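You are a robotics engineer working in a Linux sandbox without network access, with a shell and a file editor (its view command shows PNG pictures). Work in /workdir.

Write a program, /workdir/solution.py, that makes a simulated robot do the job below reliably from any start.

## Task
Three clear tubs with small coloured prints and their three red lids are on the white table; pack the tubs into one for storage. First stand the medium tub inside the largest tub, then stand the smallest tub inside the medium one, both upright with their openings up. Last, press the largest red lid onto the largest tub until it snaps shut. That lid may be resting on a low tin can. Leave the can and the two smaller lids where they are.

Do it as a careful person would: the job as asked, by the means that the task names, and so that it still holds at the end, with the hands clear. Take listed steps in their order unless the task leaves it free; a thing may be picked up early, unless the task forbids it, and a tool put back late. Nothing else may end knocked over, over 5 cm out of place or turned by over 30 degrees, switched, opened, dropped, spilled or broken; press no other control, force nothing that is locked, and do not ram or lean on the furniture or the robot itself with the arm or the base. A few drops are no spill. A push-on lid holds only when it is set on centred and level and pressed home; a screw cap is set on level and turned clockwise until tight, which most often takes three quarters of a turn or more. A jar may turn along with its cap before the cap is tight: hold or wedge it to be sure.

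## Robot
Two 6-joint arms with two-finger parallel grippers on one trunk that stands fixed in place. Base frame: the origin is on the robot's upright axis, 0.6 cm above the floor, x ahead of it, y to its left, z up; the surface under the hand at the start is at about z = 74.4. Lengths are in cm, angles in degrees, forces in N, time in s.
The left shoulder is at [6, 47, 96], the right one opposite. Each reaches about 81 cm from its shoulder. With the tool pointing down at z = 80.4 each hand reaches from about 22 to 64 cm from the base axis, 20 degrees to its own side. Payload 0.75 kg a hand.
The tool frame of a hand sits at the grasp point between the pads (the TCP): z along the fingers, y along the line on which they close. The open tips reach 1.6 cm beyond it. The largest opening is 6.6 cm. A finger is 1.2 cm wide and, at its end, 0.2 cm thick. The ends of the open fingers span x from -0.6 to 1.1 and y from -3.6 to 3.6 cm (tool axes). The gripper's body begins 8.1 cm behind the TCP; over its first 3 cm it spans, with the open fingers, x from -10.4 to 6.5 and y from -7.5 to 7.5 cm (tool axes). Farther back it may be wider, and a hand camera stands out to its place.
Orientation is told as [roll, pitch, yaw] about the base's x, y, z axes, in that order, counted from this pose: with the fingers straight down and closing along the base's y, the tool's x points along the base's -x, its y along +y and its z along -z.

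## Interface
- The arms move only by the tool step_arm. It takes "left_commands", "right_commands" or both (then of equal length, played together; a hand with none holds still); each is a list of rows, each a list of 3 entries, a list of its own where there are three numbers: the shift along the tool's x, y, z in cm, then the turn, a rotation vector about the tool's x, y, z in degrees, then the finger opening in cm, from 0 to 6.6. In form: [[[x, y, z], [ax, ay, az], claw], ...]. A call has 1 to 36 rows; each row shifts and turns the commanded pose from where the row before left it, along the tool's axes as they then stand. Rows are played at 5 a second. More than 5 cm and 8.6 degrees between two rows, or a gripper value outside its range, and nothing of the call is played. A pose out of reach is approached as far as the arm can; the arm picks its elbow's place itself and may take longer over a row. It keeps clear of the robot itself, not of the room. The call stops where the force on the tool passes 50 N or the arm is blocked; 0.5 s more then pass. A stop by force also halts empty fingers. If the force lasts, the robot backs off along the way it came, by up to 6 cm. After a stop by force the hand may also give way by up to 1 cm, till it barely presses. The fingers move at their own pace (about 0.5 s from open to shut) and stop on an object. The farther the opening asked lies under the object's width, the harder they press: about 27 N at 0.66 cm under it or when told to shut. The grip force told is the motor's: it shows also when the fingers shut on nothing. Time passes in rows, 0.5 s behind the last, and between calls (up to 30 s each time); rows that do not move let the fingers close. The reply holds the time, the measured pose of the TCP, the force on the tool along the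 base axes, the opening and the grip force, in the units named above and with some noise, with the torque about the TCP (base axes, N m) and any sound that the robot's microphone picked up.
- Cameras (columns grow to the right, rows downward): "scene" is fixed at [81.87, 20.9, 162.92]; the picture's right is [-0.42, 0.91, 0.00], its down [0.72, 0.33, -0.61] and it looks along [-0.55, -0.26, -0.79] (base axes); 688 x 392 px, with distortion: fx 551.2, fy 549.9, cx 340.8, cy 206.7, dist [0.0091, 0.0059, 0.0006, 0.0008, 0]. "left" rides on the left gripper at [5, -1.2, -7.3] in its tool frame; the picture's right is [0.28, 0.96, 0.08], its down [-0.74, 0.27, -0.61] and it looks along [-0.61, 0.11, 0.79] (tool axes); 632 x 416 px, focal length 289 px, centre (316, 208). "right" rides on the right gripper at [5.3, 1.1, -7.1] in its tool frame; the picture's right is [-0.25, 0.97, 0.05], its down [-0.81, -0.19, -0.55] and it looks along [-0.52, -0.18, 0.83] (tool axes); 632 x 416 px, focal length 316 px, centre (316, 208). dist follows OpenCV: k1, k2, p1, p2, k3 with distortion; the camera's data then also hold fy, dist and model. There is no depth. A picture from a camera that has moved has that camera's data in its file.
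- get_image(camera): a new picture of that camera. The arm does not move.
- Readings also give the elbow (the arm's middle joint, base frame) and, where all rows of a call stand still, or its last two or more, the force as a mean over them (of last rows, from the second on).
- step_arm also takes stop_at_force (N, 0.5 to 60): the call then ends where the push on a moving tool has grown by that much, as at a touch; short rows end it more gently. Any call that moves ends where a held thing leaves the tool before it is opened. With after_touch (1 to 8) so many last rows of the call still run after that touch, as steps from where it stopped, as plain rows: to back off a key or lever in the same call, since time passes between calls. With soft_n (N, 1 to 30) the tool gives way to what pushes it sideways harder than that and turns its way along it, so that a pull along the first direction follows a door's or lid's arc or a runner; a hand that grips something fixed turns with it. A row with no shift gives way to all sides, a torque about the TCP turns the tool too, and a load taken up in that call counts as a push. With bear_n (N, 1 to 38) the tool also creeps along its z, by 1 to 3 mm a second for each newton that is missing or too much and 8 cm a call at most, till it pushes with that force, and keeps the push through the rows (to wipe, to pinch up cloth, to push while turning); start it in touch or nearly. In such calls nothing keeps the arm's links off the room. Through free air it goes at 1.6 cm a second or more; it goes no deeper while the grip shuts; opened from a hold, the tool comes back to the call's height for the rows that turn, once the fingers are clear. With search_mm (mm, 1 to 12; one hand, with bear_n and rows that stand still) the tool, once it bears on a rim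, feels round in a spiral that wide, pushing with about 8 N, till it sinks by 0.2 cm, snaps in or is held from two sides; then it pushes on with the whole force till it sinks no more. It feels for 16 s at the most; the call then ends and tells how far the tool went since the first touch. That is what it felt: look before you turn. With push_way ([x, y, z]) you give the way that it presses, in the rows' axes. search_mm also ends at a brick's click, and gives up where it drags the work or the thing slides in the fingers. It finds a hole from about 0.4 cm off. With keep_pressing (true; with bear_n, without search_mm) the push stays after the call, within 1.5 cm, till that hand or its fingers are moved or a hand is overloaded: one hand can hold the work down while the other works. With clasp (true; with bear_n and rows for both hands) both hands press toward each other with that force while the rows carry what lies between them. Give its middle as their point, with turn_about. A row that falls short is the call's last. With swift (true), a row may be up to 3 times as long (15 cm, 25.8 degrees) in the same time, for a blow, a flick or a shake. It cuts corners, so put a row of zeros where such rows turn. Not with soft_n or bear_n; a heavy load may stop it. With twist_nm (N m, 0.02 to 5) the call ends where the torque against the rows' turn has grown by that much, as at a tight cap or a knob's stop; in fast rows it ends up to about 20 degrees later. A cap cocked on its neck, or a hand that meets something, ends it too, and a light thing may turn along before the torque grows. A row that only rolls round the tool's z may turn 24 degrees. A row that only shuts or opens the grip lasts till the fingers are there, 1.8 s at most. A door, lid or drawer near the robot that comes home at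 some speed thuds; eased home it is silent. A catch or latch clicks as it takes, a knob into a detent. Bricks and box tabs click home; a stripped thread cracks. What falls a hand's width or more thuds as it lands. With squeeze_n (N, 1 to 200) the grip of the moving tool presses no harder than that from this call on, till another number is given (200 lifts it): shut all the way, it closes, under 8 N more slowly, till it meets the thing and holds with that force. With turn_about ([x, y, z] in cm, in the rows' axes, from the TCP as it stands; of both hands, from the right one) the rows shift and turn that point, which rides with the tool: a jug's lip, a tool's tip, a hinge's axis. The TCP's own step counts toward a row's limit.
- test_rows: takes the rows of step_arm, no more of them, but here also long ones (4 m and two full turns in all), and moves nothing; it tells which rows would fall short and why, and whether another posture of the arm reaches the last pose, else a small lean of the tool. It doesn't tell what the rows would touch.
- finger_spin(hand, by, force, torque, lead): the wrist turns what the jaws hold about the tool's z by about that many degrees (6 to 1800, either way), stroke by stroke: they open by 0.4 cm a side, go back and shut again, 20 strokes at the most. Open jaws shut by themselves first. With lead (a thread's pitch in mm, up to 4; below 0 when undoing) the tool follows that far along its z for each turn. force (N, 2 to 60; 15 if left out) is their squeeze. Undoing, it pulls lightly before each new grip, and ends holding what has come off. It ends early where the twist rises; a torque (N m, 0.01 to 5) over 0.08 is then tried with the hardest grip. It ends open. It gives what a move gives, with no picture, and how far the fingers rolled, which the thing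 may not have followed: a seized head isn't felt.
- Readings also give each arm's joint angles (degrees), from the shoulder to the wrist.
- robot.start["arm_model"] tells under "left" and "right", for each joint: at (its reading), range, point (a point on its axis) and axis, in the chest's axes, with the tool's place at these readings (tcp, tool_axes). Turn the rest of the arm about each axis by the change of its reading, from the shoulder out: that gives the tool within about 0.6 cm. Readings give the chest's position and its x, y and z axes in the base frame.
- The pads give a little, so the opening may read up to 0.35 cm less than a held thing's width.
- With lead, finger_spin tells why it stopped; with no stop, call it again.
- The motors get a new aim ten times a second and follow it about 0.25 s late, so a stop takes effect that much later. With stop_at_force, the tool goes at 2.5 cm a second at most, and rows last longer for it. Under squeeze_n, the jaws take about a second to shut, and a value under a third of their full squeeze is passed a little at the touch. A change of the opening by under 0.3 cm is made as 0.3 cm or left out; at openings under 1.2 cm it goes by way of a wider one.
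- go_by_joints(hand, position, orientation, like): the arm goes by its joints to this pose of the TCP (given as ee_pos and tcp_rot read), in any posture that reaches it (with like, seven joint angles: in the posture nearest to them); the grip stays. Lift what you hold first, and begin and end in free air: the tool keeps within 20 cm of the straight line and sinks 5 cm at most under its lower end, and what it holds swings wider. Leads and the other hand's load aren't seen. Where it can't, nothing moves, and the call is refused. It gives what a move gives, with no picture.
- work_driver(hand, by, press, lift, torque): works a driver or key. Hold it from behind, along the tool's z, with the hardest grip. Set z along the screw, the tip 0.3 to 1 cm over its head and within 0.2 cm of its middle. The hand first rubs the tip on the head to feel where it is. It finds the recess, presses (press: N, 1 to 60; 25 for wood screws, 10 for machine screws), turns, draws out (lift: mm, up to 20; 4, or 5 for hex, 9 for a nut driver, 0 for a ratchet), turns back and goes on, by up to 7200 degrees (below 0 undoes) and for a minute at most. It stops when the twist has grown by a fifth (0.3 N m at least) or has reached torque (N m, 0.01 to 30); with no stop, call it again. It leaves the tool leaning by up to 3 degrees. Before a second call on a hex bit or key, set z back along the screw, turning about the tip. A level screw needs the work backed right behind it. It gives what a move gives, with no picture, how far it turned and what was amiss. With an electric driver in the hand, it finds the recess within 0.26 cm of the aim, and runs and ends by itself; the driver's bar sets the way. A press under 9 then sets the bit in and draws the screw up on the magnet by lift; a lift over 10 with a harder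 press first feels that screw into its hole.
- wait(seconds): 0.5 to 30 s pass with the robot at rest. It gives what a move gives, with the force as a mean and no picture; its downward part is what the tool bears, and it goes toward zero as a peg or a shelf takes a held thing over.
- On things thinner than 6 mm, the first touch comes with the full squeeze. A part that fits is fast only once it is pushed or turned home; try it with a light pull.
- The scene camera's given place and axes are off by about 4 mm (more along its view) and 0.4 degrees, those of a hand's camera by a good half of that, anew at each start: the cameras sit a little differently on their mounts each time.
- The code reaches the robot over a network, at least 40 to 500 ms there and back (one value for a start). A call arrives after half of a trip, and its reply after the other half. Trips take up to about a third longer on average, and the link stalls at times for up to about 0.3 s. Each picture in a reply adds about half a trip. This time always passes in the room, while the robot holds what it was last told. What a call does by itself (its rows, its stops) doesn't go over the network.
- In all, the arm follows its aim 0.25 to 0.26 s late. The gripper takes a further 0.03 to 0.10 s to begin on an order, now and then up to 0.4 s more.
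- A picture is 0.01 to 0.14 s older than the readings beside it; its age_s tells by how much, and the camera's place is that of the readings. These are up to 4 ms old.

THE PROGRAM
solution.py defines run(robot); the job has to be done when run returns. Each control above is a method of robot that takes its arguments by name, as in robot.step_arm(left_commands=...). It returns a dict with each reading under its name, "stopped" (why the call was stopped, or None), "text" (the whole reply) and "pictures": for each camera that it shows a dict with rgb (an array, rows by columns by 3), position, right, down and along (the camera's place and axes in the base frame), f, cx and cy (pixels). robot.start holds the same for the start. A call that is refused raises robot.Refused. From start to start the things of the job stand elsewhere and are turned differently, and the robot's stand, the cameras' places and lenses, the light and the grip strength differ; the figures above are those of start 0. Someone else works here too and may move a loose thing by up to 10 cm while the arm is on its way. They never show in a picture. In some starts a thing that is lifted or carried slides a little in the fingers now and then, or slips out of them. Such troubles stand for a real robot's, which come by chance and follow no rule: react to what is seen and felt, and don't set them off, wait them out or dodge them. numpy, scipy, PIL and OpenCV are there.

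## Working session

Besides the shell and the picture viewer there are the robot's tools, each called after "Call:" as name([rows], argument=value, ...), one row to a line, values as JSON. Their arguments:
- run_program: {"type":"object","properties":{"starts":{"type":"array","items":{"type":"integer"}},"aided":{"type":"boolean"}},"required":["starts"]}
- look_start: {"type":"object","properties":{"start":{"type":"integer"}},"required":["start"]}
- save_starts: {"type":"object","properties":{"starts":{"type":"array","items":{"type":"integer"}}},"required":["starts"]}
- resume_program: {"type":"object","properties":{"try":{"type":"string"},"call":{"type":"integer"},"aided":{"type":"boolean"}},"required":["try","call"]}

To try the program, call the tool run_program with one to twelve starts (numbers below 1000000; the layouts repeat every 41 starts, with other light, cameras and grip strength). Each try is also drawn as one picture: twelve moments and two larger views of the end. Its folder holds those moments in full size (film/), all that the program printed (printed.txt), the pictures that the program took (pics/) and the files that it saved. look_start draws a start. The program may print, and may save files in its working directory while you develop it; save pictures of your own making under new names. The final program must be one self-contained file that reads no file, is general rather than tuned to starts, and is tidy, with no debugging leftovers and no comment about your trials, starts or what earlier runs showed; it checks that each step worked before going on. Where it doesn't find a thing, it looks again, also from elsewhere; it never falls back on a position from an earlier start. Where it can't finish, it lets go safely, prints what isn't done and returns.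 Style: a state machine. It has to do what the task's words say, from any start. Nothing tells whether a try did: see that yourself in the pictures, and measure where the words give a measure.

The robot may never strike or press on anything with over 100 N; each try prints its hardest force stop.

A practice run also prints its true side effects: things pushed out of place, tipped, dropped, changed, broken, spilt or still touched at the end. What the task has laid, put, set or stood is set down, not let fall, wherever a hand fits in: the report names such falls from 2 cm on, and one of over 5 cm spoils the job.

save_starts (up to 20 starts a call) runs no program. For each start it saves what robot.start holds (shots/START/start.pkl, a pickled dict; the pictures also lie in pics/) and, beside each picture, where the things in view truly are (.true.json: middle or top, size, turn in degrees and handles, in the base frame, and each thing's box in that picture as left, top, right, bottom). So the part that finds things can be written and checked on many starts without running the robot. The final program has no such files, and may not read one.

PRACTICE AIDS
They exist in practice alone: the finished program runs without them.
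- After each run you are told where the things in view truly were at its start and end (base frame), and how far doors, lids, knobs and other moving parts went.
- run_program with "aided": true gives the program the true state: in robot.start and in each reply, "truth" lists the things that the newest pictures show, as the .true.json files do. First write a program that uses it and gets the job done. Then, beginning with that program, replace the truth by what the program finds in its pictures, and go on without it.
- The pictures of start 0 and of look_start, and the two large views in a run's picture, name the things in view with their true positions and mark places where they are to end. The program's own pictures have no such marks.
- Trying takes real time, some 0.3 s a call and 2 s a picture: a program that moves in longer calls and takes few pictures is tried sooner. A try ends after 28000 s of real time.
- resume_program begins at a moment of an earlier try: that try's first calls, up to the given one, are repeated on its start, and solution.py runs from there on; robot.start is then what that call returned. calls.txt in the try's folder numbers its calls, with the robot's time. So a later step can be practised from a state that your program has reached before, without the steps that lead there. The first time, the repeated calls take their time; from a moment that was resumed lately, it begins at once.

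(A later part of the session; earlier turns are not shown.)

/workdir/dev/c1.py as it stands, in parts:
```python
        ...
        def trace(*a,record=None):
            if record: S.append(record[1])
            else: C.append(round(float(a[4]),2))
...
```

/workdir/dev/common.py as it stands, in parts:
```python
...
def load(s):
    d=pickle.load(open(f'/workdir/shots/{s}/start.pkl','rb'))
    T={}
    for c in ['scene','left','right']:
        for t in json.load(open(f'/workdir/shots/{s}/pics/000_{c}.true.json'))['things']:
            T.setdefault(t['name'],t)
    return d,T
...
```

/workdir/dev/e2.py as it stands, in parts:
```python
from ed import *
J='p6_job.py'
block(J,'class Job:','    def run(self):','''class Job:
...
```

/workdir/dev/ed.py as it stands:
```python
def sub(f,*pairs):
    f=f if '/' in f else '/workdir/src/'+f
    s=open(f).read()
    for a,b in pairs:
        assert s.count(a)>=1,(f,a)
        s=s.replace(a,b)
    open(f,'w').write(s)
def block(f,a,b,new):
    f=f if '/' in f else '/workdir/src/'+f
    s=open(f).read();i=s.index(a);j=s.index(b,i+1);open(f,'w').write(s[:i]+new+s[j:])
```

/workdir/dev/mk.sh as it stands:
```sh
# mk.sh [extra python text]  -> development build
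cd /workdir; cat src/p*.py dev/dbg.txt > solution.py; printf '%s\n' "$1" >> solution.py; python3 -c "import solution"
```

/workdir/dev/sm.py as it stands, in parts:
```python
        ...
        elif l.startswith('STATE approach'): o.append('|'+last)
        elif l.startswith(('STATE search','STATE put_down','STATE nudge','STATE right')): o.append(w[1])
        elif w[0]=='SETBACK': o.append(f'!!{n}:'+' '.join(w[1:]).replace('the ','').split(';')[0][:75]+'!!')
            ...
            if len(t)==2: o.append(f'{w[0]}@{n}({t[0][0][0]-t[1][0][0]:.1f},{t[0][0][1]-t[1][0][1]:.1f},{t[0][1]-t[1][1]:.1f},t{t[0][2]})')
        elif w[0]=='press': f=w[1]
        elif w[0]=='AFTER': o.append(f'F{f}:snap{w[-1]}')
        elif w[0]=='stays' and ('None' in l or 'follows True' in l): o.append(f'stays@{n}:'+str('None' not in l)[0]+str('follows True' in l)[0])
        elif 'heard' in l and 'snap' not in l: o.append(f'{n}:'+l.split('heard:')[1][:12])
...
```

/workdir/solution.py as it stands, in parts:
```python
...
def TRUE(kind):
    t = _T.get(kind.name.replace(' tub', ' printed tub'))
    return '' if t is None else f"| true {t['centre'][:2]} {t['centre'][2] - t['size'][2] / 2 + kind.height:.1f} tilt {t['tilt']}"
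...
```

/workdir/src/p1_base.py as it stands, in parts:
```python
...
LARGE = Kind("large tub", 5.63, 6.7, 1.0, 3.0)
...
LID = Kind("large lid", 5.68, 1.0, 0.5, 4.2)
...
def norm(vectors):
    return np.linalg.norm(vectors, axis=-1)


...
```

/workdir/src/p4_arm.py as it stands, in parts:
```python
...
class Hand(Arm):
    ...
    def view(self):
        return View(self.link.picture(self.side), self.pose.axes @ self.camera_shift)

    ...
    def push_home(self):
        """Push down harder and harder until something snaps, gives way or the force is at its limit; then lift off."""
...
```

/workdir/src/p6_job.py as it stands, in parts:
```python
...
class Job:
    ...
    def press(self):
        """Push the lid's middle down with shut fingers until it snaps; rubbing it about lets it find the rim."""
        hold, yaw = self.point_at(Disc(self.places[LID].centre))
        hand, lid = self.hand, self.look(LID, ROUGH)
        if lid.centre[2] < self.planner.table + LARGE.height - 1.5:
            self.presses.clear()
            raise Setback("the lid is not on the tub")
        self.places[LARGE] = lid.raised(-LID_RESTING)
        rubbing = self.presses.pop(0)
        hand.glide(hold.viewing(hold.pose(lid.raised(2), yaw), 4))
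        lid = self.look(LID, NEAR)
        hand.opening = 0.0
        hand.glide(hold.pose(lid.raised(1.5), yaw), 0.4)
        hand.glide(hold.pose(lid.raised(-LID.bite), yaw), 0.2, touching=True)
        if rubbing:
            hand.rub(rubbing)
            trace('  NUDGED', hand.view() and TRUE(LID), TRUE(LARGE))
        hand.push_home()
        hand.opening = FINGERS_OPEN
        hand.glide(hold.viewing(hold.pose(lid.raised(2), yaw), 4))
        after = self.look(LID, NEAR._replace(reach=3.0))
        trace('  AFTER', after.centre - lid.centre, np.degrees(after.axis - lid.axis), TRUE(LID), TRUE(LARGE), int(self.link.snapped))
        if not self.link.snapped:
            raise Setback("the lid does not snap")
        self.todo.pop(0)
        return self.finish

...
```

```bash
cd /workdir/dev; cat > e3.py <<'E'
from ed import *
J='p6_job.py'
block(J,'''        hand.push_home()
''','''        if not self.link.snapped:''','''        hand.push_home()
        trace('  AFTER', hand.view() and TRUE(LID), TRUE(LARGE), int(self.link.snapped))
''')
sub('/workdir/dev/sm.py',("'STATE nudge'","'STATE peer'"),("('None' in l or 'follows True' in l)","'None' in l"),("        elif w[0]=='press'","        elif w[0]=='INNER': o.append(f'in{w[1][0]}@{n}{w[-1][0]}')\n        elif w[0]=='press'"))
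E
python3 e3.py; cd ..; sh dev/mk.sh 'PATIENCE=6'
```

```text
(no output)
```

Call:
run_program(starts=[1,2,4,5,6,7,9,11,13,14,15,16], aided=true)

```text
start 1: the program ran to its end; ended at 283 s after 170 calls; force stops 0; side effects: none; picture: runs/021_start1/film.png
truly, at the start (base frame, cm): medium printed tub middle [66.1, -26.4, 77.9], turned 66.0 degrees; small printed tub middle [42.1, -13.6, 77.3], turned 126.0 degrees; tub medium top [66.1, -26.4, 75.4], turned 66.0 degrees; large printed tub middle [57.5, -0.7, 78.5], turned 13.0 degrees; large lid middle [46.9, 24.2, 79.0], turned -131.0 degrees; can of tuna middle [46.9, 24.2, 77.0], turned -131.0 degrees; porridge oats box middle [56.4, -56.6, 85.1], turned 63.0 degrees; funnel middle [65.3, 27.6, 81.3], turned 160.0 degrees
truly, at the end (base frame, cm): medium printed tub middle [57.5, 0.1, 78.2], turned 137.0 degrees; tub large top [57.5, -0.5, 75.4], turned 13.0 degrees; small printed tub middle [48.6, -18.0, 77.3], turned 136.0 degrees; tub medium top [57.5, 0.1, 75.7], turned 137.0 degrees; large printed tub middle [57.5, -0.5, 78.5], turned 13.0 degrees; kitchen scale middle [32.1, 61.4, 76.0], turned -93.0 degrees; porridge oats box middle [56.4, -56.6, 85.1], turned 63.0 degrees; large lid middle [46.9, 24.2, 79.0], turned -131.0 degrees; can of tuna middle [46.9, 24.2, 77.0], turned -131.0 degrees
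approach: the small tub is not seen where it was
carry: a pose is beyond the right arm
carry: a pose is beyond the right arm
carry: a pose is beyond the right arm
carry: a pose is beyond the right arm
carry: a pose is beyond the right arm
Not done: the small tub is not in the medium one; the large lid is not snapped on

start 2: the program ran to its end; ended at 366 s after 266 calls; force stops 6, the hardest at 50 N; side effects: none; picture: runs/021_start2/film.png
truly, at the start (base frame, cm): medium printed tub middle [58.2, -21.9, 77.8], turned 113.0 degrees; tub large top [55.3, 1.8, 75.3], turned -117.0 degrees; small printed tub middle [43.0, -11.1, 77.2], turned 163.0 degrees; tub medium top [58.2, -21.9, 75.3], turned 113.0 degrees; large printed tub middle [55.3, 1.8, 78.4], turned -117.0 degrees; large lid middle [53.0, 21.8, 79.0], turned -42.0 degrees; can of tuna middle [53.0, 21.8, 76.9], turned -42.0 degrees
truly, at the end (base frame, cm): medium printed tub middle [55.8, 1.6, 78.1], turned 94.0 degrees; large printed tub middle [55.4, 1.8, 78.4], turned -117.0 degrees; kitchen scale tare button middle [30.5, 45.2, 76.9], slid to -0.0 (shut 0.0, open 0.2); kitchen scale middle [34.8, 54.5, 75.9], turned -57.0 degrees
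truly, parts that move: kitchen scale tare button slides from 0 (shut) to 2 (open) mm: -0 at the start, -0 to -0 on the way, -0 at the end; washing-up liquid pump slides from 0 (shut) to 13 (open) mm: -0 at the start, -0 to -0 on the way, -0 at the end
press: the lid does not snap
press: the lid does not snap
press: the lid does not snap
press: the lid does not snap
press: the lid does not snap
press: the lid does not snap
Not done: the large lid is not snapped on

start 4: the program ran to its end; ended at 178 s after 141 calls; force stops 1, the hardest at 53 N; side effects: none; picture: runs/021_start4/film.png
truly, at the start (base frame, cm): medium printed tub middle [60.6, 20.0, 77.3], turned 33.0 degrees; tub large top [43.4, 49.8, 74.8], turned -19.0 degrees; small printed tub middle [43.8, 27.4, 76.7], turned 75.0 degrees; tub medium top [60.6, 20.0, 74.8], turned 33.0 degrees; large printed tub middle [43.4, 49.8, 77.9], turned -19.0 degrees; large lid middle [24.3, 42.8, 78.5], turned -43.0 degrees; can of tuna middle [24.3, 42.8, 76.4], turned -43.0 degrees; porridge oats box middle [41.9, 76.4, 85.8], turned -144.0 degrees; small lid middle [67.2, 50.1, 75.0], turned -39.0 degrees
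truly, at the end (base frame, cm): medium printed tub middle [42.7, 49.4, 77.6], turned 69.0 degrees; small printed tub middle [43.2, 49.7, 77.3], turned 108.0 degrees; large printed tub middle [42.7, 49.8, 77.9], turned -16.0 degrees; large lid middle [42.7, 49.8, 81.1], turned -33.0 degrees; can of tuna middle [24.3, 42.8, 76.4], turned -43.0 degrees; porridge oats box middle [41.9, 76.4, 85.8], turned -144.0 degrees
press: the lid does not snap
Done: the tubs are nested and the lid is snapped on.

start 5: the program ran to its end; ended at 303 s after 217 calls; force stops 2, the hardest at 50 N; side effects: none; picture: runs/021_start5/film.png
truly, at the start (base frame, cm): medium printed tub middle [16.3, -66.5, 78.6], turned 100.0 degrees; tub large top [50.7, -51.4, 76.1], turned 43.0 degrees; small printed tub middle [27.5, -34.4, 78.0], turned 103.0 degrees; tub medium top [16.3, -66.5, 76.1], turned 100.0 degrees; large printed tub middle [50.7, -51.4, 79.2], turned 43.0 degrees; porridge oats box middle [-9.8, -77.3, 86.5], turned -124.0 degrees; washing-up liquid pump middle [34.5, -62.0, 93.7], slid to -0.0 (shut 0.0, open 1.3); large lid middle [52.6, -22.6, 79.7], turned -121.0 degrees; medium lid middle [34.2, -79.9, 76.2], turned -120.0 degrees; washing-up liquid middle [35.5, -61.4, 83.1], turned -58.0 degrees; kitchen scale tare button middle [61.5, 14.8, 77.7], slid to -0.0 (shut 0.0, open 0.2)
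truly, at the end (base frame, cm): large printed tub middle [48.9, -50.1, 79.2], turned 42.0 degrees; washing-up liquid pump middle [34.5, -62.0, 93.7], slid to -0.0 (shut 0.0, open 1.3); washing-up liquid middle [35.5, -61.4, 83.1], turned -58.0 degrees; large lid middle [48.9, -50.1, 82.3], turned -155.0 degrees; small lid middle [49.0, -68.6, 76.2], turned -114.0 degrees; can of tuna middle [52.6, -22.6, 77.7], turned -121.0 degrees
truly, parts that move: washing-up liquid pump slides from 0 (shut) to 13 (open) mm: -0 at the start, -0 to -0 on the way, -0 at the end; kitchen scale tare button slides from 0 (shut) to 2 (open) mm: -0 at the start, -0 to -0 on the way, -0 at the end
press: the lid does not snap
press: the lid does not snap
press: the lid does not snap
Done: the tubs are nested and the lid is snapped on.

start 6: the program ran to its end; ended at 341 s after 240 calls; force stops 0; side effects: none; picture: runs/021_start6/film.png
truly, at the start (base frame, cm): medium printed tub middle [45.4, -33.8, 77.6], turned 16.0 degrees; tub large top [44.8, -9.8, 75.1], turned 176.0 degrees; small printed tub middle [24.0, -13.3, 77.0], turned 110.0 degrees; tub medium top [45.4, -33.8, 75.1], turned 16.0 degrees; large printed tub middle [44.8, -9.8, 78.2], turned 176.0 degrees; large lid middle [42.7, 18.4, 78.8], turned -101.0 degrees; can of tuna middle [42.7, 18.4, 76.7], turned -101.0 degrees; kitchen roll middle [56.2, -55.6, 86.3], turned -53.0 degrees; porridge oats box middle [41.8, -61.7, 85.8], turned -109.0 degrees; medium lid middle [61.1, -38.3, 75.3], turned -46.0 degrees; small lid middle [62.4, -18.8, 75.3], turned -131.0 degrees; funnel middle [71.1, -4.5, 81.1], turned -163.0 degrees
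truly, at the end (base frame, cm): medium printed tub middle [45.1, -10.0, 77.9], turned 69.0 degrees; tub large top [44.8, -9.8, 75.1], turned 176.0 degrees; small printed tub middle [44.6, -9.9, 77.6], turned 92.0 degrees; tub medium top [45.1, -10.0, 75.4], turned 69.0 degrees; large printed tub middle [44.8, -9.8, 78.2], turned 176.0 degrees; porridge oats box middle [41.8, -61.7, 85.8], turned -109.0 degrees; kitchen scale tare button middle [32.8, 57.0, 76.7], slid to -0.0 (shut 0.0, open 0.2); kitchen roll middle [56.2, -55.6, 86.3], turned -53.0 degrees; kitchen scale middle [42.5, 60.3, 75.7], turned -104.0 degrees; large lid middle [42.7, 18.0, 78.8], turned -91.0 degrees; can of tuna middle [43.2, 18.6, 76.7], turned -103.0 degrees
truly, parts that move: kitchen scale tare button slides from 0 (shut) to 2 (open) mm: -0 at the start, -0 to -0 on the way, -0 at the end
approach: the medium tub is not seen where it was
lay_lid: a pose is beyond the left arm
lay_lid: a pose is beyond the left arm
lay_lid: a pose is beyond the left arm
lay_lid: a pose is beyond the left arm
lay_lid: a pose is beyond the left arm
Not done: the large lid is not snapped on

start 7: the program ran to its end; ended at 344 s after 219 calls; force stops 3, the hardest at 50 N; side effects: none; picture: runs/021_start7/film.png
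truly, at the start (base frame, cm): medium printed tub middle [18.6, -109.4, 78.6], turned -149.0 degrees; tub large top [47.5, -84.0, 76.1], turned 2.0 degrees; small printed tub middle [11.2, -92.6, 78.0], turned 59.0 degrees; tub medium top [18.6, -109.4, 76.1], turned -149.0 degrees; large printed tub middle [47.5, -84.0, 79.2], turned 2.0 degrees; washing-up liquid pump middle [43.5, -61.3, 93.7], slid to -0.0 (shut 0.0, open 1.3); washing-up liquid middle [43.2, -60.1, 83.2], turned 17.0 degrees
truly, at the end (base frame, cm): medium printed tub middle [48.4, -84.3, 78.9], turned -120.0 degrees; tub large top [48.6, -84.2, 76.1], turned -1.0 degrees; small printed tub middle [48.8, -83.7, 78.6], turned 102.0 degrees; large printed tub middle [48.6, -84.2, 79.2], turned -1.0 degrees; washing-up liquid pump middle [43.5, -61.3, 93.7], slid to -0.0 (shut 0.0, open 1.3); washing-up liquid middle [43.2, -60.1, 83.2], turned 17.0 degrees; funnel middle [60.4, -55.6, 82.1], turned -122.0 degrees
truly, parts that move: washing-up liquid pump slides from 0 (shut) to 13 (open) mm: -0 at the start, -0 to -0 on the way, -0 at the end
grasp: the right arm stopped in row 9 (right hand): the held thing left the tool; the commanded pose is now the measured one
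grasp: the right arm stopped in row 7 (right hand): the held thing left the tool; the commanded pose is now the measured one
grasp: the right arm stopped in row 9 (right hand): the held thing left the tool; the commanded pose is now the measured one
press: the lid does not snap
press: the lid does not snap
press: the lid does not snap
Not done: the large lid is not snapped on

start 9: the program ran to its end; ended at 224 s after 92 calls; force stops 0; side effects: none; picture: runs/021_start9/film.png
truly, at the start (base frame, cm): medium printed tub middle [73.7, 46.7, 78.7], turned -44.0 degrees; tub large top [60.1, 58.3, 76.2], turned -56.0 degrees; small printed tub middle [65.7, 38.5, 78.1], turned 128.0 degrees; tub medium top [73.7, 46.7, 76.2], turned -44.0 degrees; large printed tub middle [60.1, 58.3, 79.3], turned -56.0 degrees; funnel middle [41.5, 73.9, 82.2], turned 83.0 degrees
truly, at the end (base frame, cm): medium printed tub middle [80.4, 46.5, 78.7], turned -44.0 degrees; tub large top [60.1, 58.3, 76.2], turned -56.0 degrees; small printed tub middle [65.7, 38.5, 78.1], turned 128.0 degrees; large printed tub middle [60.1, 58.3, 79.3], turned -56.0 degrees; funnel middle [41.5, 73.9, 82.2], turned 83.0 degrees
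truly, parts that move: kitchen scale tare button slides from 0 (shut) to 2 (open) mm: -0 at the start, -0 to -0 on the way, -0 at the end
approach: the medium tub is not seen where it was
plan: no hand can bring the medium tub to the large tub
plan: no hand can bring the medium tub to the large tub
plan: no hand can bring the medium tub to the large tub
plan: no hand can bring the medium tub to the large tub
search: the medium tub is nowhere to be seen
Not done: the medium tub is not in the large one; the small tub is not in the medium one; the large lid is not snapped on

start 11: the program ran to its end; ended at 191 s after 120 calls; force stops 0; side effects: none; picture: runs/021_start11/film.png
truly, at the start (base frame, cm): medium printed tub middle [49.1, -20.8, 77.1], turned 135.0 degrees; tub large top [43.4, -2.3, 74.6], turned -101.0 degrees; small printed tub middle [29.2, -18.4, 76.5], turned 155.0 degrees; tub medium top [49.1, -20.8, 74.6], turned 135.0 degrees; large printed tub middle [43.4, -2.3, 77.7], turned -101.0 degrees; washing-up liquid pump middle [60.7, -42.1, 92.2], slid to -0.0 (shut 0.0, open 1.3); washing-up liquid middle [61.5, -41.2, 81.7], turned -40.0 degrees; large lid middle [57.1, 11.6, 78.3], turned -128.0 degrees; medium lid middle [61.6, -27.9, 74.8], turned -98.0 degrees; can of tuna middle [57.1, 11.6, 76.2], turned -128.0 degrees; kitchen roll middle [72.2, -17.1, 85.8], turned -74.0 degrees; small lid middle [60.8, -11.7, 74.8], turned -39.0 degrees; porridge oats box middle [53.4, -62.7, 85.9], turned -101.0 degrees
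truly, at the end (base frame, cm): medium printed tub middle [42.6, -1.7, 77.4], turned 155.0 degrees; small printed tub middle [43.3, -1.9, 77.1], turned 76.0 degrees; large printed tub middle [42.7, -2.2, 77.7], turned -98.0 degrees; washing-up liquid pump middle [60.7, -42.1, 92.2], slid to -0.0 (shut 0.0, open 1.3); porridge oats box middle [53.4, -62.7, 85.9], turned -101.0 degrees; washing-up liquid middle [61.5, -41.2, 81.7], turned -40.0 degrees
truly, parts that move: washing-up liquid pump slides from 0 (shut) to 13 (open) mm: -0 at the start, -0 to -0 on the way, -0 at the end; kitchen scale tare button slides from 0 (shut) to 2 (open) mm: -0 at the start, -0 to -0 on the way, -0 at the end
Done: the tubs are nested and the lid is snapped on.

start 13: the program ran to its end; ended at 233 s after 142 calls; force stops 1, the hardest at 50 N; side effects: none; picture: runs/021_start13/film.png
truly, at the start (base frame, cm): medium printed tub middle [51.4, -27.2, 77.6], turned -34.0 degrees; tub large top [43.8, -8.7, 75.1], turned -109.0 degrees; small printed tub middle [30.1, -23.9, 77.0], turned -104.0 degrees; tub medium top [51.4, -27.2, 75.1], turned -34.0 degrees; large printed tub middle [43.8, -8.7, 78.2], turned -109.0 degrees; porridge oats box middle [52.1, -51.6, 85.0], turned -18.0 degrees; large lid middle [38.5, 28.2, 78.8], turned -91.0 degrees; washing-up liquid pump middle [65.3, -48.6, 92.7], slid to -0.0 (shut 0.0, open 1.3); can of tuna middle [38.5, 28.2, 76.7], turned -91.0 degrees; washing-up liquid middle [66.1, -47.7, 82.2], turned -42.0 degrees; medium lid middle [67.6, -31.6, 75.3], turned -143.0 degrees; small lid middle [64.2, -13.5, 75.3], turned -108.0 degrees
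truly, at the end (base frame, cm): medium printed tub middle [43.0, -8.5, 77.9], turned -11.0 degrees; small printed tub middle [42.8, -8.1, 77.6], turned 145.0 degrees; large printed tub middle [43.2, -8.8, 78.2], turned -108.0 degrees; porridge oats box middle [52.1, -51.6, 85.0], turned -18.0 degrees; kitchen scale tare button middle [22.2, 65.2, 76.7], slid to -0.0 (shut 0.0, open 0.2); can of tuna middle [38.5, 28.3, 76.7], turned -91.0 degrees; washing-up liquid pump middle [65.3, -48.6, 92.7], slid to -0.0 (shut 0.0, open 1.3); kitchen scale middle [30.4, 71.4, 75.7], turned -86.0 degrees; washing-up liquid middle [66.1, -47.7, 82.2], turned -42.0 degrees
truly, parts that move: washing-up liquid pump slides from 0 (shut) to 13 (open) mm: -0 at the start, -0 to -0 on the way, -0 at the end; kitchen scale tare button slides from 0 (shut) to 2 (open) mm: -0 at the start, -0 to -0 on the way, -0 at the end
press: the lid does not snap
Done: the tubs are nested and the lid is snapped on.

start 14: the program ran to its end; ended at 58 s after 31 calls; force stops 0; side effects: tub medium is still touched; picture: runs/021_start14/film.png
truly, at the start (base frame, cm): medium printed tub middle [62.6, -29.1, 77.5], turned -152.0 degrees; tub large top [54.4, -6.6, 75.0], turned -62.0 degrees; small printed tub middle [39.3, -1.0, 76.9], turned -31.0 degrees; tub medium top [62.6, -29.1, 75.0], turned -152.0 degrees; large printed tub middle [54.4, -6.6, 78.1], turned -62.0 degrees; large lid middle [52.4, 14.9, 78.7], turned -50.0 degrees; can of tuna middle [52.4, 14.9, 76.6], turned -50.0 degrees; washing-up liquid pump middle [65.4, -46.9, 92.6], slid to -0.0 (shut 0.0, open 1.3)
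truly, at the end (base frame, cm): medium printed tub middle [68.4, -23.8, 77.5], turned -154.0 degrees; tub large top [54.4, -6.6, 75.0], turned -62.0 degrees; small printed tub middle [39.3, -1.0, 76.9], turned -31.0 degrees; tub medium top [68.4, -23.8, 75.0], turned -154.0 degrees; large printed tub middle [54.4, -6.6, 78.1], turned -62.0 degrees; medium lid middle [79.6, -30.1, 75.2], turned -113.0 degrees; washing-up liquid middle [66.1, -45.9, 82.1], turned -36.0 degrees; washing-up liquid pump middle [65.4, -46.9, 92.6], slid to -0.0 (shut 0.0, open 1.3); small lid middle [80.4, -11.6, 75.2], turned -122.0 degrees; kitchen scale tare button middle [37.7, 55.0, 76.6], slid to -0.0 (shut 0.0, open 0.2); kitchen scale middle [46.4, 60.3, 75.6], turned -91.0 degrees; porridge oats box middle [49.9, -67.4, 84.7], turned -93.0 degrees
truly, parts that move: washing-up liquid pump slides from 0 (shut) to 13 (open) mm: -0 at the start, -0 to -0 on the way, -0 at the end; kitchen scale tare button slides from 0 (shut) to 2 (open) mm: -0 at the start, -0 to -0 on the way, -0 at the end
approach: the medium tub is not seen where it was
grasp: a pose is beyond the right arm
recover: a pose is beyond the right arm
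recover: a pose is beyond the right arm
recover: a pose is beyond the right arm
recover: a pose is beyond the right arm
give_up: a pose is beyond the right arm
give_up: a pose is beyond the right arm
give_up: a pose is beyond the right arm
Not done: the medium tub is not in the large one; the small tub is not in the medium one; the large lid is not snapped on

start 15: the program ran to its end; ended at 159 s after 118 calls; force stops 0; side effects: none; picture: runs/021_start15/film.png
truly, at the start (base frame, cm): medium printed tub middle [45.0, -8.8, 77.6], turned -51.0 degrees; tub large top [48.4, 9.1, 75.1], turned 77.0 degrees; small printed tub middle [22.9, 9.2, 77.0], turned -104.0 degrees; tub medium top [45.0, -8.8, 75.1], turned -51.0 degrees; large printed tub middle [48.4, 9.1, 78.2], turned 77.0 degrees; large lid middle [38.2, 31.9, 78.8], turned -119.0 degrees; can of tuna middle [38.2, 31.9, 76.7], turned -119.0 degrees; kitchen roll middle [65.8, 30.8, 86.3], turned -89.0 degrees
truly, at the end (base frame, cm): medium printed tub middle [49.0, 9.0, 77.9], turned -5.0 degrees; small printed tub middle [49.3, 8.4, 77.6], turned -33.0 degrees; large printed tub middle [48.6, 9.4, 78.2], turned 75.0 degrees; can of tuna middle [38.2, 32.0, 76.7], turned -119.0 degrees; kitchen scale middle [25.8, 63.2, 75.7], turned -140.0 degrees; kitchen roll middle [65.8, 30.8, 86.3], turned -89.0 degrees
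Done: the tubs are nested and the lid is snapped on.

start 16: the program ran to its end; ended at 416 s after 263 calls; force stops 0; side effects: none; picture: runs/021_start16/film.png
truly, at the start (base frame, cm): medium printed tub middle [66.3, -26.3, 78.5], turned -31.0 degrees; tub large top [62.1, -9.7, 76.0], turned 31.0 degrees; small printed tub middle [43.8, -5.6, 77.9], turned -74.0 degrees; tub medium top [66.3, -26.3, 76.0], turned -31.0 degrees; large printed tub middle [62.1, -9.7, 79.1], turned 31.0 degrees; large lid middle [56.1, 12.0, 79.7], turned -103.0 degrees; can of tuna middle [56.1, 12.0, 77.6], turned -103.0 degrees
truly, at the end (base frame, cm): medium printed tub middle [63.0, -9.5, 78.8], turned -60.0 degrees; tub large top [62.4, -9.5, 76.0], turned 30.0 degrees; small printed tub middle [63.6, -9.2, 78.5], turned -155.0 degrees; tub medium top [63.0, -9.5, 76.3], turned -60.0 degrees; large printed tub middle [62.4, -9.5, 79.1], turned 30.0 degrees; kitchen scale tare button middle [37.8, 49.5, 77.6], slid to -0.0 (shut 0.0, open 0.2); kitchen scale middle [47.7, 51.6, 76.6], turned -111.0 degrees
truly, parts that move: kitchen scale tare button slides from 0 (shut) to 2 (open) mm: -0 at the start, -0 to -0 on the way, -0 at the end
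approach: the medium tub is not seen where it was
lay_lid: a pose is beyond the right arm
lay_lid: a pose is beyond the right arm
lay_lid: a pose is beyond the right arm
lay_lid: a pose is beyond the right arm
lay_lid: a pose is beyond the right arm
Not done: the large lid is not snapped on
```

```bash
cd /workdir; python3 dev/sm.py 021
```

```text
021_start1 |r-37(2.3) |r-37(2.3) !!20:approach small tub is not seen where it was!! |r-37(2.3) !!27:carry a pose is beyond right arm!! |r-37(2.3) !!35:carry a pose is beyond right arm!! |r-37(2.3) !!43:carry a pose is beyond right arm!! |r-37(2.3) !!51:carry a pose is beyond right arm!! |r-37(2.3) !!59:carry a pose is beyond right arm!! => Not done
021_start2 |r-37(2.0) |r-37(2.3) |l25(1.4) LAID@43(0.8,0.7,1.0,t3) F32:snap0 !!46:press lid does not snap!! NUDGED@49(0.7,0.9,1.0,t3) F32:snap0 !!50:press lid does not snap!! NUDGED@53(0.8,1.0,1.0,t3) F32:snap0 !!54:press lid does not snap!! |l25(1.4) inm@60T LAID@66(-0.3,0.3,1.0,t2) F22:snap0 !!69:press lid does not snap!! NUDGED@72(-0.3,0.3,1.0,t2) F32:snap0 !!73:press lid does not snap!! NUDGED@76(-0.3,0.2,1.0,t2) F22:snap0 !!77:press lid does not snap!! => Not done
021_start4 |l10(0.3) |l0(0.0) |l-10(0.1) LAID@43(-0.3,0.7,1.0,t3) F26:snap0 !!46:press lid does not snap!! NUDGED@49(-0.1,0.1,0.9,t2) F32:snap1 => Done: th
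021_start5 |r-10(0.4) |r-10(0.3) |r0(0.4) LAID@43(-0.7,0.2,1.0,t3) F32:snap0 !!46:press lid does not snap!! NUDGED@49(-1.4,0.4,0.9,t3) F40:snap0 !!50:press lid does not snap!! NUDGED@53(-1.6,0.4,0.9,t3) F32:snap0 !!54:press lid does not snap!! |r-10(0.5) LAID@66(-0.1,-0.1,0.8,t2) F22:snap1 => Done: th
021_start6 |r0(0.0) !!7:approach medium tub is not seen where it was!! |r0(0.1) |r0(0.0) inm@35T |l25(1.2) inm@44T !!44:lay_lid a pose is beyond left arm!! |l25(1.6) inm@55T !!55:lay_lid a pose is beyond left arm!! |l25(1.6) !!66:lay_lid a pose is beyond left arm!! |l25(1.6) inm@77T !!77:lay_lid a pose is beyond left arm!! |l25(1.6) !!88:lay_lid a pose is beyond left arm!! => Not done
021_start7 |r18(0.7) !!8:grasp right arm stopped in row 9 (right hand): held thing left tool!! |r0(0.1) !!14:grasp right arm stopped in row 7 (right hand): held thing left tool!! |r0(0.0) !!20:grasp right arm stopped in row 9 (right hand): held thing left tool!! |r0(0.0) |r0(0.0) |r18(1.8) LAID@61(-1.4,-0.3,1.0,t3) F32:snap0 !!64:press lid does not snap!! NUDGED@67(-2.5,0.0,1.0,t4) F32:snap0 !!68:press lid does not snap!! NUDGED@71(-2.9,-0.2,1.0,t4) F32:snap0 !!72:press lid does not snap!! => Not done
021_start9 |l-25(5.3) !!7:approach medium tub is not seen where it was!! !!8:plan no hand can bring medium tub to large tub!! !!9:plan no hand can bring medium tub to large tub!! search !!14:plan no hand can bring medium tub to large tub!! search !!17:plan no hand can bring medium tub to large tub!! search !!42:search medium tub is nowhere to be seen!! => Not done
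021_start11 |r10(0.3) |r-18(2.4) |l10(1.3) LAID@43(0.0,0.0,0.8,t0) F22:snap1 => Done: th
021_start13 |r0(0.0) |r0(0.4) |l25(1.6) LAID@43(-0.2,-0.4,1.0,t2) F26:snap0 !!46:press lid does not snap!! NUDGED@49(0.0,-0.3,1.0,t2) F18:snap1 => Done: th
021_start14 |r10(0.6) !!7:approach medium tub is not seen where it was!! |r18(1.1) !!13:grasp a pose is beyond right arm!! !!13:recover a pose is beyond right arm!! !!13:recover a pose is beyond right arm!! !!13:recover a pose is beyond right arm!! !!13:recover a pose is beyond right arm!! !!13:give_up a pose is beyond right arm!! !!13:give_up a pose is beyond right arm!! !!13:give_up a pose is beyond right arm!! => Not done
021_start15 |l-31(1.5) |l0(0.5) |l0(0.0) LAID@43(0.1,0.0,0.8,t0) F22:snap1 => Done: th
021_start16 |r-37(1.9) !!8:approach medium tub is not seen where it was!! |r-37(1.9) |r-37(1.9) |l-25(6.2) put_down |r25(2.0) !!50:lay_lid a pose is beyond right arm!! |r25(2.2) inm@61T !!61:lay_lid a pose is beyond right arm!! |r25(2.2) !!72:lay_lid a pose is beyond right arm!! |r25(2.2) !!83:lay_lid a pose is beyond right arm!! |r25(2.2) inm@94T !!94:lay_lid a pose is beyond right arm!! => Not done
```

```bash
cd /workdir; python3 -c "
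import pickle;d=pickle.load(open('shots/0/start.pkl','rb'));print(d['arm_model']['right']['range'],d['arm_model']['right']['axis'])"; for s in 1 6 14 16; do echo == $s; grep -m1 -B14 "SETBACK.*beyond" runs/021_start$s/trace.txt | grep -v "cand\|found\|view" | cut -c1-200; done
```

```text
[[-175.0, 175.0], [-104.0, 70.0], [0.0, 0.0], [2.0, 178.0], [-175.0, 175.0], [-105.0, 126.0], [-175.0, 175.0]] [[0.0, 0.0, 1.0], [-0.6217, 0.7833, 0.0], [0.0, 0.0, 0.0], [-0.6217, 0.7833, 0.0], [0.7704, 0.6115, -0.1804], [-0.6214, 0.7835, 0.0016], [-0.0101, -0.0061, -0.9999]]
== 1
  saw small tub [ 48.75 -18.44  79.54] [0.34 0.7 ] | true [49.0, -19.0] 79.4 tilt 0
STATE grasp 104.9
  move right [ 47.41 -21.71  80.11] err [0.04 0.03 0.08] lag [ 0.01 -0.25  0.14 -0.2  -0.36 -0.01] way [ 1.  1.  1. -1. -1.  1.] F [1.8 1.7 5.8] w 2.91 j4 108
  grip 0.0 [ 47.27 -21.76  79.97] w 0.37 17.0
  move right [ 47.46 -21.47  89.81] err [0.09 0.27 0.28] lag [-0.03 -2.27 -0.47 -0.62 -0.1   0.46] way [-0. -1. -1.  1.  1. -1.] F [ 0.3  0.5 -9.5] w 0.37 j4 105
  held (([-0.16,  0.31, -0.28]), ([-4.11,  2.16, -2.78])) | true [49.0, -18.8] 89.2 tilt 2
STATE carry 112.4
  route 1 [ 49.08  59.72  10.3    4.17  32.88 163.23]
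SETBACK carry a pose is beyond the right arm
== 6
  held (([-0.15,  0.01,  0.13]), ([-0.36, -0.3 ,  0.17])) | true [39.1, -13.0] 84.2 tilt 1
  INNER medium tub True
  saw large tub [44.5  -9.29 81.44] [3.27 0.41] | true [44.8, -9.8] 81.5 tilt 0
SETBACK lay_lid a pose is beyond the left arm
== 14
  saw medium tub [ 67.85 -25.07  80.  ] [2.33 0.08] | true [68.3, -24.0] 80.2 tilt 0
  move right [ 64.26 -26.34  86.18] err [-0.04  0.2  -0.09] lag [-0.34 -0.54 -0.54  0.28 -0.2  -0.28] way [-1.  1. -1.  1.  1. -1.] F [-27.8 -12.1   0.6] w 6.6 j4 34
  saw medium tub [ 68.34 -24.78  80.05] [1.9  0.41] | true [68.3, -24.0] 80.2 tilt 0
  move right [ 66.28 -28.74  83.33] err [-0.01  0.18 -0.12] lag [-0.28 -0.55 -0.62 -0.14 -0.22 -0.17] way [-1.  1. -1.  1. -1. -1.] F [-22.5  -7.6   1.6] w 3.12 j4 29
  saw medium tub [ 68.46 -24.46  80.14] [2.11 0.53] | true [68.3, -24.0] 80.2 tilt 0
STATE grasp 53.3
  move right [ 66.64 -28.35  81.49] err [0.22 0.24 0.44] lag [ 0.07  0.16 -1.23 -0.1   0.64 -0.15] way [ 1.  1. -1. -1. -1.  1.] F [7.3 2.1 6.3] w 3.12 j4 27
  grip 0.0 [ 66.5  -28.33  81.25] w 0.33 20.1
SETBACK grasp a pose is beyond the right arm
== 16
  held (([ 0.08,  0.03, -0.05]), ([-0.65,  0.34,  0.31])) | true [66.2, -17.5] 84.4 tilt 1
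  saw large tub [62.54 -9.45 82.08] [1.06 1.37] | true [62.4, -9.5] 82.4 tilt 0
  move right [ 60.63 -11.39  86.02] err [-0.11 -0.05  0.06] lag [ 0.15  0.16 -1.89 -0.23  0.48  0.09] way [ 1.  1. -1. -1.  1.  1.] F [-25.4 -16.6  -1.8] w 0.7 j4 44
  held (([ 0.06,  0.03, -0.05]), ([-0.61,  0.41,  0.29])) | true [65.1, -14.9] 84.6 tilt 1
  saw large tub [62.48 -9.59 82.15] [1.05 1.05] | true [62.4, -9.5] 82.4 tilt 0
SETBACK lay_lid a pose is beyond the right arm
```

```bash
cd /workdir; cat > dev/lay.py <<'E'
import sys,glob,re,ast,numpy as np
# lid offsets (along inward, lateral, far-edge height) during the lay
np.set_printoptions(precision=1,suppress=True)
tr=lambda l:[(np.array(ast.literal_eval(a)),float(b),int(c)) for a,b,c in re.findall(r'true (\[.*?\]) ([\d.]+) tilt (\d+)',l)]
for d in sorted(glob.glob(f'/workdir/runs/{sys.argv[1]}*'),key=lambda d:(d.split('_')[0],int(d.split('start')[1]))):
    o=[]
    for l in open(d+'/trace.txt'):
        w=l.split()
        if not w: continue
        if w[0]=='move': p=np.array(l.split('[')[1].split(']')[0].split(),float);e=np.array(l.split('[')[2].split(']')[0].split(),float);side=w[1][0]
        if w[0]=='option': lean=w[3]
        if w[0]=='held' and tr(l): lid=tr(l)[0]
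        if w[0]=='saw' and w[1:3]==['large','tub']: tub0=tr(l)[0]
        if w[0] in('down','hooked','lowered'):
            tub=tr(l)[0];u=lid[0]-p[:2];u/=np.linalg.norm(u);M=np.array([u,[-u[1],u[0]]])
            o.append(f"{w[0][0]}{M@(lid[0]-tub[0])} h{lid[1]-tub[1]-6*np.radians(lid[2])*2:.1f} t{lid[2]} e{np.r_[M@e[:2],e[2]]} m{np.linalg.norm(tub[0]-tub0[0]):.1f}")
            if w[0]=='lowered': print(d.split('_')[-1][5:],side+lean,' | '.join(o).replace('[ ','[').replace('  ',' '));o=[]
E
python3 dev/lay.py 019; echo; python3 dev/lay.py 021
```

```text
0 r10 d[1.1 -0.1] h0.0 t8 e[-0.  0.1 0.2] m0.0 | h[0.1 -0. ] h0.0 t7 e[0.1 0. -0.1] m0.3 | l[-0.1 -0. ] h0.6 t3 e[0.1 0.1 -0. ] m0.3
2 l-31 d[1. 0.3] h-0.1 t7 e[-0.1 0.1 -0.2] m0.0 | h[0.1 0.2] h0.6 t5 e[0.2 0.2 -0.1] m0.1 | l[-0.1 0.4] h0.5 t3 e[0.3 0.2 -0.4] m0.1
3 l0 d[1.1 -0.1] h-0.4 t9 e[-0.1 0.1 -0.1] m0.0 | h[0.4 -0.2] h-0.2 t8 e[0.  0.1 -0.1] m0.6 | l[0.3 -0. ] h0.6 t4 e[0.1 0.2 0.1] m0.7
5 r10 d[1.2 -0.1] h-0.7 t11 e[0.1 -0.1 0. ] m0.0 | h[0.2 -0.1] h-0.3 t10 e[0.1 -0.  0.1] m0.3 | l[0. 0.] h0.0 t6 e[-0.  0.1 0.1] m0.4
8 l0 d[1.1 0.2] h-0.3 t8 e[0.1 0. 0.1] m0.0 | h[0.1 0.2] h0.2 t7 e[0.1 -0.1 0.4] m0.3 | l[0.2 0.1] h0.9 t1 e[0.2 -0.  0. ] m0.6
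10 l18 d[1.2 0.1] h0.3 t7 e[0.1 -0.1 -0.1] m0.0 | h[-0.2 0.1] h0.4 t7 e[-0.  0.  0.1] m0.0 | l[-0.2 0.1] h1.0 t2 e[0.1 0. -0. ] m0.0
12 l25 d[1.2 -0.1] h0.1 t7 e[0. -0.1 -0.4] m0.0 | h[0. 0.1] h0.9 t6 e[0.2 0.1 0.2] m0.0 | l[-0.1 0. ] h1.1 t2 e[0.1 -0. -0.1] m0.0

2 l25 d[1. 0.3] h0.0 t6 e[0.1 -0.1 -0.1] m0.0 | h[-0.5 0.6] h0.9 t3 e[-0.2 0. -0.1] m0.2 | l[-0.8 0.6] h0.9 t1 e[-0.2 0. -0. ] m0.2
2 l25 d[1.4 -0.7] h1.2 t5 e[-0. -0.1 -0.2] m0.0 | h[-0. -0.3] h1.4 t5 e[0. -0. 0.] m0.0 | l[-0.1 -0.3] h1.5 t2 e[0.1 -0. -0. ] m0.0
4 l-10 d[1.1 -0.3] h-0.1 t8 e[-0. -0. 0.] m0.0 | h[-0.2 -0.4] h0.5 t6 e[0.2 -0.  0. ] m0.1 | l[-0.5 -0.5] h1.0 t2 e[0. -0.  0.1] m0.1
5 r0 d[0.8 -0.3] h-0.1 t8 e[0. -0. -0.] m0.0 | h[-0.2 -0.3] h0.3 t7 e[-0.  0.1 0.1] m0.6 | l[-0.4 -0.6] h0.8 t2 e[-0.1 -0.1 -0.1] m0.6
5 r-10 d[0.8 -0.2] h-0.3 t8 e[0.  0. -0.1] m0.0 | h[0. -0.1] h0.0 t7 e[0. 0. 0.] m0.8 | l[0. -0.2] h0.6 t3 e[0.1 0. 0.1] m0.9
7 r18 d[0.9 0.8] h0.1 t9 e[0. -0. -0.1] m0.0 | h[-0.6 0.5] h0.7 t9 e[0.1 -0.2 0.5] m0.0 | l[-0.9 1. ] h0.6 t4 e[-0. -0.1 -0.1] m0.0
11 l10 d[0.9 -0.1] h-0.1 t9 e[-0.1 -0. -0. ] m0.0 | h[0.1 -0. ] h0.0 t9 e[-0.1 0.  0. ] m0.7 | l[0. 0.] h0.4 t5 e[-0.1 0.  0.1] m0.8
13 l25 d[1.4 -0.3] h0.5 t6 e[0.1 0.1 0.2] m0.0 | h[0.2 -0.3] h0.4 t6 e[0.2 0.1 0.1] m0.2 | l[-0.1 -0.3] h1.1 t1 e[0.1 0.2 0. ] m0.2
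15 l0 d[1.4 0.3] h-0.4 t9 e[0.1 -0.  0.1] m0.0 | h[0.1 0.2] h-0.1 t8 e[0.1 0. 0. ] m0.3 | l[-0.  0.1] h0.4 t4 e[0.1 -0.1 0. ] m0.4
```

```bash
cd /workdir; sh dev/mk.sh '
def MAIN(robot):
    job = Job(robot); job.todo = [LID]
    st = job.begin
    while st.__name__ != "approach": st = st()
    hand, hold, yaw = job.hand, job.transfer.hold, job.transfer.place_yaw
    rim = job.places[LARGE]; P = hold.pose(rim.raised(2.5), yaw)
    u = hold.inward(P); M = np.array([u, np.cross(UP, u), UP])
    print(hand.side, hold.lean, "tool x", M @ P.axes[:, 0])
    def show(tag):
        d = see(hand.view(), LARGE, rim, NEAR)
        print(tag, None if d is None else (M @ (d.centre - rim.centre)).round(2).tolist(), None if d is None else np.degrees(M @ d.axis)[:2].round(1).tolist(), end=" ")
    for way in ([5, 0, 0], [-4, 0, 0], [0, 3, 0], [0, -3, 0], [0, 0, 4], [5, 0, 0]):
        try:
            hand.glide(P.moved(np.array(way) @ M), 0.3); show(way)
            hand.glide(P, 0.3); show("back"); print()
        except Setback as e: print(e)
'
```

```text
(no output)
```

Call:
run_program(starts=[2,4,5,13], aided=true)

```text
start 2: the program ran to its end; ended at 49 s after 34 calls; force stops 0; side effects: none; picture: runs/022_start2/film.png
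truly, at the start (base frame, cm): medium printed tub middle [58.2, -21.9, 77.8], turned 113.0 degrees; tub large top [55.3, 1.8, 75.3], turned -117.0 degrees; small printed tub middle [43.0, -11.1, 77.2], turned 163.0 degrees; tub medium top [58.2, -21.9, 75.3], turned 113.0 degrees; large printed tub middle [55.3, 1.8, 78.4], turned -117.0 degrees; large lid middle [53.0, 21.8, 79.0], turned -42.0 degrees; can of tuna middle [53.0, 21.8, 76.9], turned -42.0 degrees
truly, at the end (base frame, cm): medium printed tub middle [58.2, -21.9, 77.8], turned 113.0 degrees; tub large top [55.3, 1.8, 75.3], turned -117.0 degrees; small printed tub middle [43.0, -11.1, 77.2], turned 163.0 degrees; tub medium top [58.2, -21.9, 75.3], turned 113.0 degrees; large printed tub middle [55.3, 1.8, 78.4], turned -117.0 degrees; large lid middle [53.0, 21.8, 79.0], turned -42.0 degrees; small lid middle [70.1, 0.8, 75.5], turned -60.0 degrees; washing-up liquid middle [81.1, 11.2, 82.4], turned -140.0 degrees; washing-up liquid pump middle [80.3, 12.1, 92.9], slid to -0.0 (shut 0.0, open 1.3); medium lid middle [72.9, -18.3, 75.5], turned -36.0 degrees
truly, parts that move: kitchen scale tare button slides from 0 (shut) to 2 (open) mm: -0 at the start, -0 to -0 on the way, -0 at the end; washing-up liquid pump slides from 0 (shut) to 13 (open) mm: -0 at the start, -0 to -0 on the way, -0 at the end
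left 25 tool x [-0.   -0.9  -0.44]
[5, 0, 0] [-0.13, 0.12, -0.06] [-0.1, -1.1] back [-0.18, -0.17, 0.0] [0.6, -1.0] 
[-4, 0, 0] [-0.31, -0.11, -0.04] [0.6, -0.4] back [-0.16, -0.19, 0.02] [0.7, -1.2] 
[0, 3, 0] [-0.34, -0.01, -0.11] [0.2, -1.1] back [-0.18, -0.21, 0.01] [0.9, -1.4] 
[0, -3, 0] [-0.06, -0.08, 0.0] [0.2, -0.8] back [-0.23, -0.14, -0.01] [0.7, -0.9] 
[0, 0, 4] [-0.27, 0.06, -0.07] [-0.3, -1.2] back [-0.2, -0.19, 0.01] [0.5, -0.7] 
[5, 0, 0] [-0.1, 0.12, -0.04] [0.1, -1.2] back [-0.19, -0.21, -0.0] [0.9, -1.2]

start 4: the program ran to its end; ended at 39 s after 34 calls; force stops 0; side effects: none; picture: runs/022_start4/film.png
truly, at the start (base frame, cm): medium printed tub middle [60.6, 20.0, 77.3], turned 33.0 degrees; tub large top [43.4, 49.8, 74.8], turned -19.0 degrees; small printed tub middle [43.8, 27.4, 76.7], turned 75.0 degrees; tub medium top [60.6, 20.0, 74.8], turned 33.0 degrees; large printed tub middle [43.4, 49.8, 77.9], turned -19.0 degrees; large lid middle [24.3, 42.8, 78.5], turned -43.0 degrees; can of tuna middle [24.3, 42.8, 76.4], turned -43.0 degrees; porridge oats box middle [41.9, 76.4, 85.8], turned -144.0 degrees; small lid middle [67.2, 50.1, 75.0], turned -39.0 degrees
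truly, at the end (base frame, cm): medium printed tub middle [60.6, 20.0, 77.3], turned 33.0 degrees; tub large top [43.4, 49.8, 74.8], turned -19.0 degrees; small printed tub middle [43.8, 27.4, 76.7], turned 75.0 degrees; tub medium top [60.6, 20.0, 74.8], turned 33.0 degrees; large printed tub middle [43.4, 49.8, 77.9], turned -19.0 degrees; porridge oats box middle [41.9, 76.4, 85.8], turned -144.0 degrees; large lid middle [24.3, 42.8, 78.5], turned -43.0 degrees; small lid middle [67.2, 50.1, 75.0], turned -39.0 degrees; can of tuna middle [24.3, 42.8, 76.4], turned -43.0 degrees; medium lid middle [78.4, 37.6, 75.0], turned -27.0 degrees
left -10 tool x [-0.   -0.98  0.19]
[5, 0, 0] [0.04, -0.12, -0.01] [-0.5, 1.3] back [0.04, 0.3, -0.0] [-2.2, 0.2] 
[-4, 0, 0] [-1.58, 0.83, -0.18] [-1.4, 1.2] back [0.04, 0.29, -0.03] [-2.6, 0.3] 
[0, 3, 0] [0.26, 0.43, 0.13] [-1.3, 2.7] back [0.05, 0.33, -0.02] [-2.6, 0.1] 
[0, -3, 0] [-0.16, 0.31, -0.01] [-2.2, 1.4] back [0.04, 0.34, 0.02] [-3.0, -0.0] 
[0, 0, 4] [0.1, 0.24, -0.01] [-1.3, 0.3] back [0.05, 0.33, -0.02] [-3.0, 0.0] 
[5, 0, 0] [0.08, -0.09, -0.01] [-0.4, 1.3] back [0.06, 0.31, 0.02] [-2.1, 0.5]

start 5: the program ran to its end; ended at 47 s after 34 calls; force stops 0; side effects: none; picture: runs/022_start5/film.png
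truly, at the start (base frame, cm): medium printed tub middle [16.3, -66.5, 78.6], turned 100.0 degrees; tub large top [50.7, -51.4, 76.1], turned 43.0 degrees; small printed tub middle [27.5, -34.4, 78.0], turned 103.0 degrees; tub medium top [16.3, -66.5, 76.1], turned 100.0 degrees; large printed tub middle [50.7, -51.4, 79.2], turned 43.0 degrees; porridge oats box middle [-9.8, -77.3, 86.5], turned -124.0 degrees; washing-up liquid pump middle [34.5, -62.0, 93.7], slid to -0.0 (shut 0.0, open 1.3); large lid middle [52.6, -22.6, 79.7], turned -121.0 degrees; medium lid middle [34.2, -79.9, 76.2], turned -120.0 degrees; washing-up liquid middle [35.5, -61.4, 83.1], turned -58.0 degrees; kitchen scale tare button middle [61.5, 14.8, 77.7], slid to -0.0 (shut 0.0, open 0.2)
truly, at the end (base frame, cm): medium printed tub middle [16.3, -66.5, 78.6], turned 100.0 degrees; tub large top [50.7, -51.4, 76.1], turned 43.0 degrees; small printed tub middle [27.5, -34.4, 78.0], turned 103.0 degrees; tub medium top [16.3, -66.5, 76.1], turned 100.0 degrees; large printed tub middle [50.7, -51.4, 79.2], turned 43.0 degrees; washing-up liquid middle [35.5, -61.4, 83.1], turned -58.0 degrees; washing-up liquid pump middle [34.5, -62.0, 93.7], slid to -0.0 (shut 0.0, open 1.3); small lid middle [49.0, -68.6, 76.2], turned -114.0 degrees; large lid middle [52.6, -22.6, 79.7], turned -121.0 degrees; kitchen roll middle [73.8, -51.8, 87.3], turned 87.0 degrees; medium lid middle [34.2, -79.9, 76.2], turned -120.0 degrees
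truly, parts that move: washing-up liquid pump slides from 0 (shut) to 13 (open) mm: -0 at the start, -0 to -0 on the way, -0 at the end; kitchen scale tare button slides from 0 (shut) to 2 (open) mm: -0 at the start, -0 to -0 on the way, -0 at the end
right -10 tool x [-0.01 -0.98  0.19]
[5, 0, 0] [-0.16, -0.03, -0.12] [-2.7, 1.6] back [-0.22, 0.34, 0.01] [-3.4, 0.7] 
[-4, 0, 0] [-0.16, 0.58, 0.11] [-3.6, 0.8] back [-0.21, 0.28, 0.03] [-3.2, 0.6] 
[0, 3, 0] [-0.04, 0.34, 0.08] [-3.5, 0.9] back [-0.19, 0.28, 0.01] [-3.2, 0.7] 
[0, -3, 0] [-0.38, 0.25, -0.05] [-2.9, 0.8] back [-0.21, 0.29, 0.02] [-3.2, 0.8] 
[0, 0, 4] [0.0, 0.22, 0.09] [-3.4, 1.1] back [-0.22, 0.3, 0.02] [-3.2, 0.7] 
[5, 0, 0] [-0.16, -0.04, -0.14] [-2.6, 1.0] back [-0.2, 0.31, 0.03] [-3.4, 0.6]

start 13: the program ran to its end; ended at 47 s after 30 calls; force stops 0; side effects: none; picture: runs/022_start13/film.png
truly, at the start (base frame, cm): medium printed tub middle [51.4, -27.2, 77.6], turned -34.0 degrees; tub large top [43.8, -8.7, 75.1], turned -109.0 degrees; small printed tub middle [30.1, -23.9, 77.0], turned -104.0 degrees; tub medium top [51.4, -27.2, 75.1], turned -34.0 degrees; large printed tub middle [43.8, -8.7, 78.2], turned -109.0 degrees; porridge oats box middle [52.1, -51.6, 85.0], turned -18.0 degrees; large lid middle [38.5, 28.2, 78.8], turned -91.0 degrees; washing-up liquid pump middle [65.3, -48.6, 92.7], slid to -0.0 (shut 0.0, open 1.3); can of tuna middle [38.5, 28.2, 76.7], turned -91.0 degrees; washing-up liquid middle [66.1, -47.7, 82.2], turned -42.0 degrees; medium lid middle [67.6, -31.6, 75.3], turned -143.0 degrees; small lid middle [64.2, -13.5, 75.3], turned -108.0 degrees
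truly, at the end (base frame, cm): medium printed tub middle [51.4, -27.2, 77.6], turned -34.0 degrees; tub large top [43.8, -8.7, 75.1], turned -109.0 degrees; small printed tub middle [30.1, -23.9, 77.0], turned -104.0 degrees; tub medium top [51.4, -27.2, 75.1], turned -34.0 degrees; large printed tub middle [43.8, -8.7, 78.2], turned -109.0 degrees; small lid middle [64.2, -13.5, 75.3], turned -108.0 degrees; porridge oats box middle [52.1, -51.6, 85.0], turned -18.0 degrees; large lid middle [38.5, 28.2, 78.8], turned -91.0 degrees; medium lid middle [67.6, -31.6, 75.3], turned -143.0 degrees; washing-up liquid pump middle [65.3, -48.6, 92.7], slid to -0.0 (shut 0.0, open 1.3); funnel middle [78.0, -16.1, 81.1], turned -69.0 degrees; washing-up liquid middle [66.1, -47.7, 82.2], turned -42.0 degrees
truly, parts that move: washing-up liquid pump slides from 0 (shut) to 13 (open) mm: -0 at the start, -0 to -0 on the way, -0 at the end; kitchen scale tare button slides from 0 (shut) to 2 (open) mm: -0 at the start, -0 to -0 on the way, -0 at the end
left 25 tool x [-0.02  0.9  -0.43]
[5, 0, 0] [-0.08, -0.31, 0.1] [3.7, -1.7] back [-0.22, 0.06, -0.13] [2.5, -1.7] 
[-4, 0, 0] [-0.32, 0.56, -0.24] [2.7, -0.8] back [-0.2, 0.06, -0.16] [2.2, -1.6] 
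[0, 3, 0] [-0.05, 0.22, -0.1] [3.3, -0.1] back [-0.22, 0.06, -0.17] [2.4, -1.4] 
a pose is beyond the left arm
[0, 0, 4] [-0.42, 0.2, -0.12] [2.5, -1.5] back [-0.21, 0.03, -0.17] [2.2, -1.6] 
[5, 0, 0] [-0.12, -0.41, 0.12] [3.5, -2.4] back [-0.22, 0.12, -0.15] [2.5, -1.1]
```

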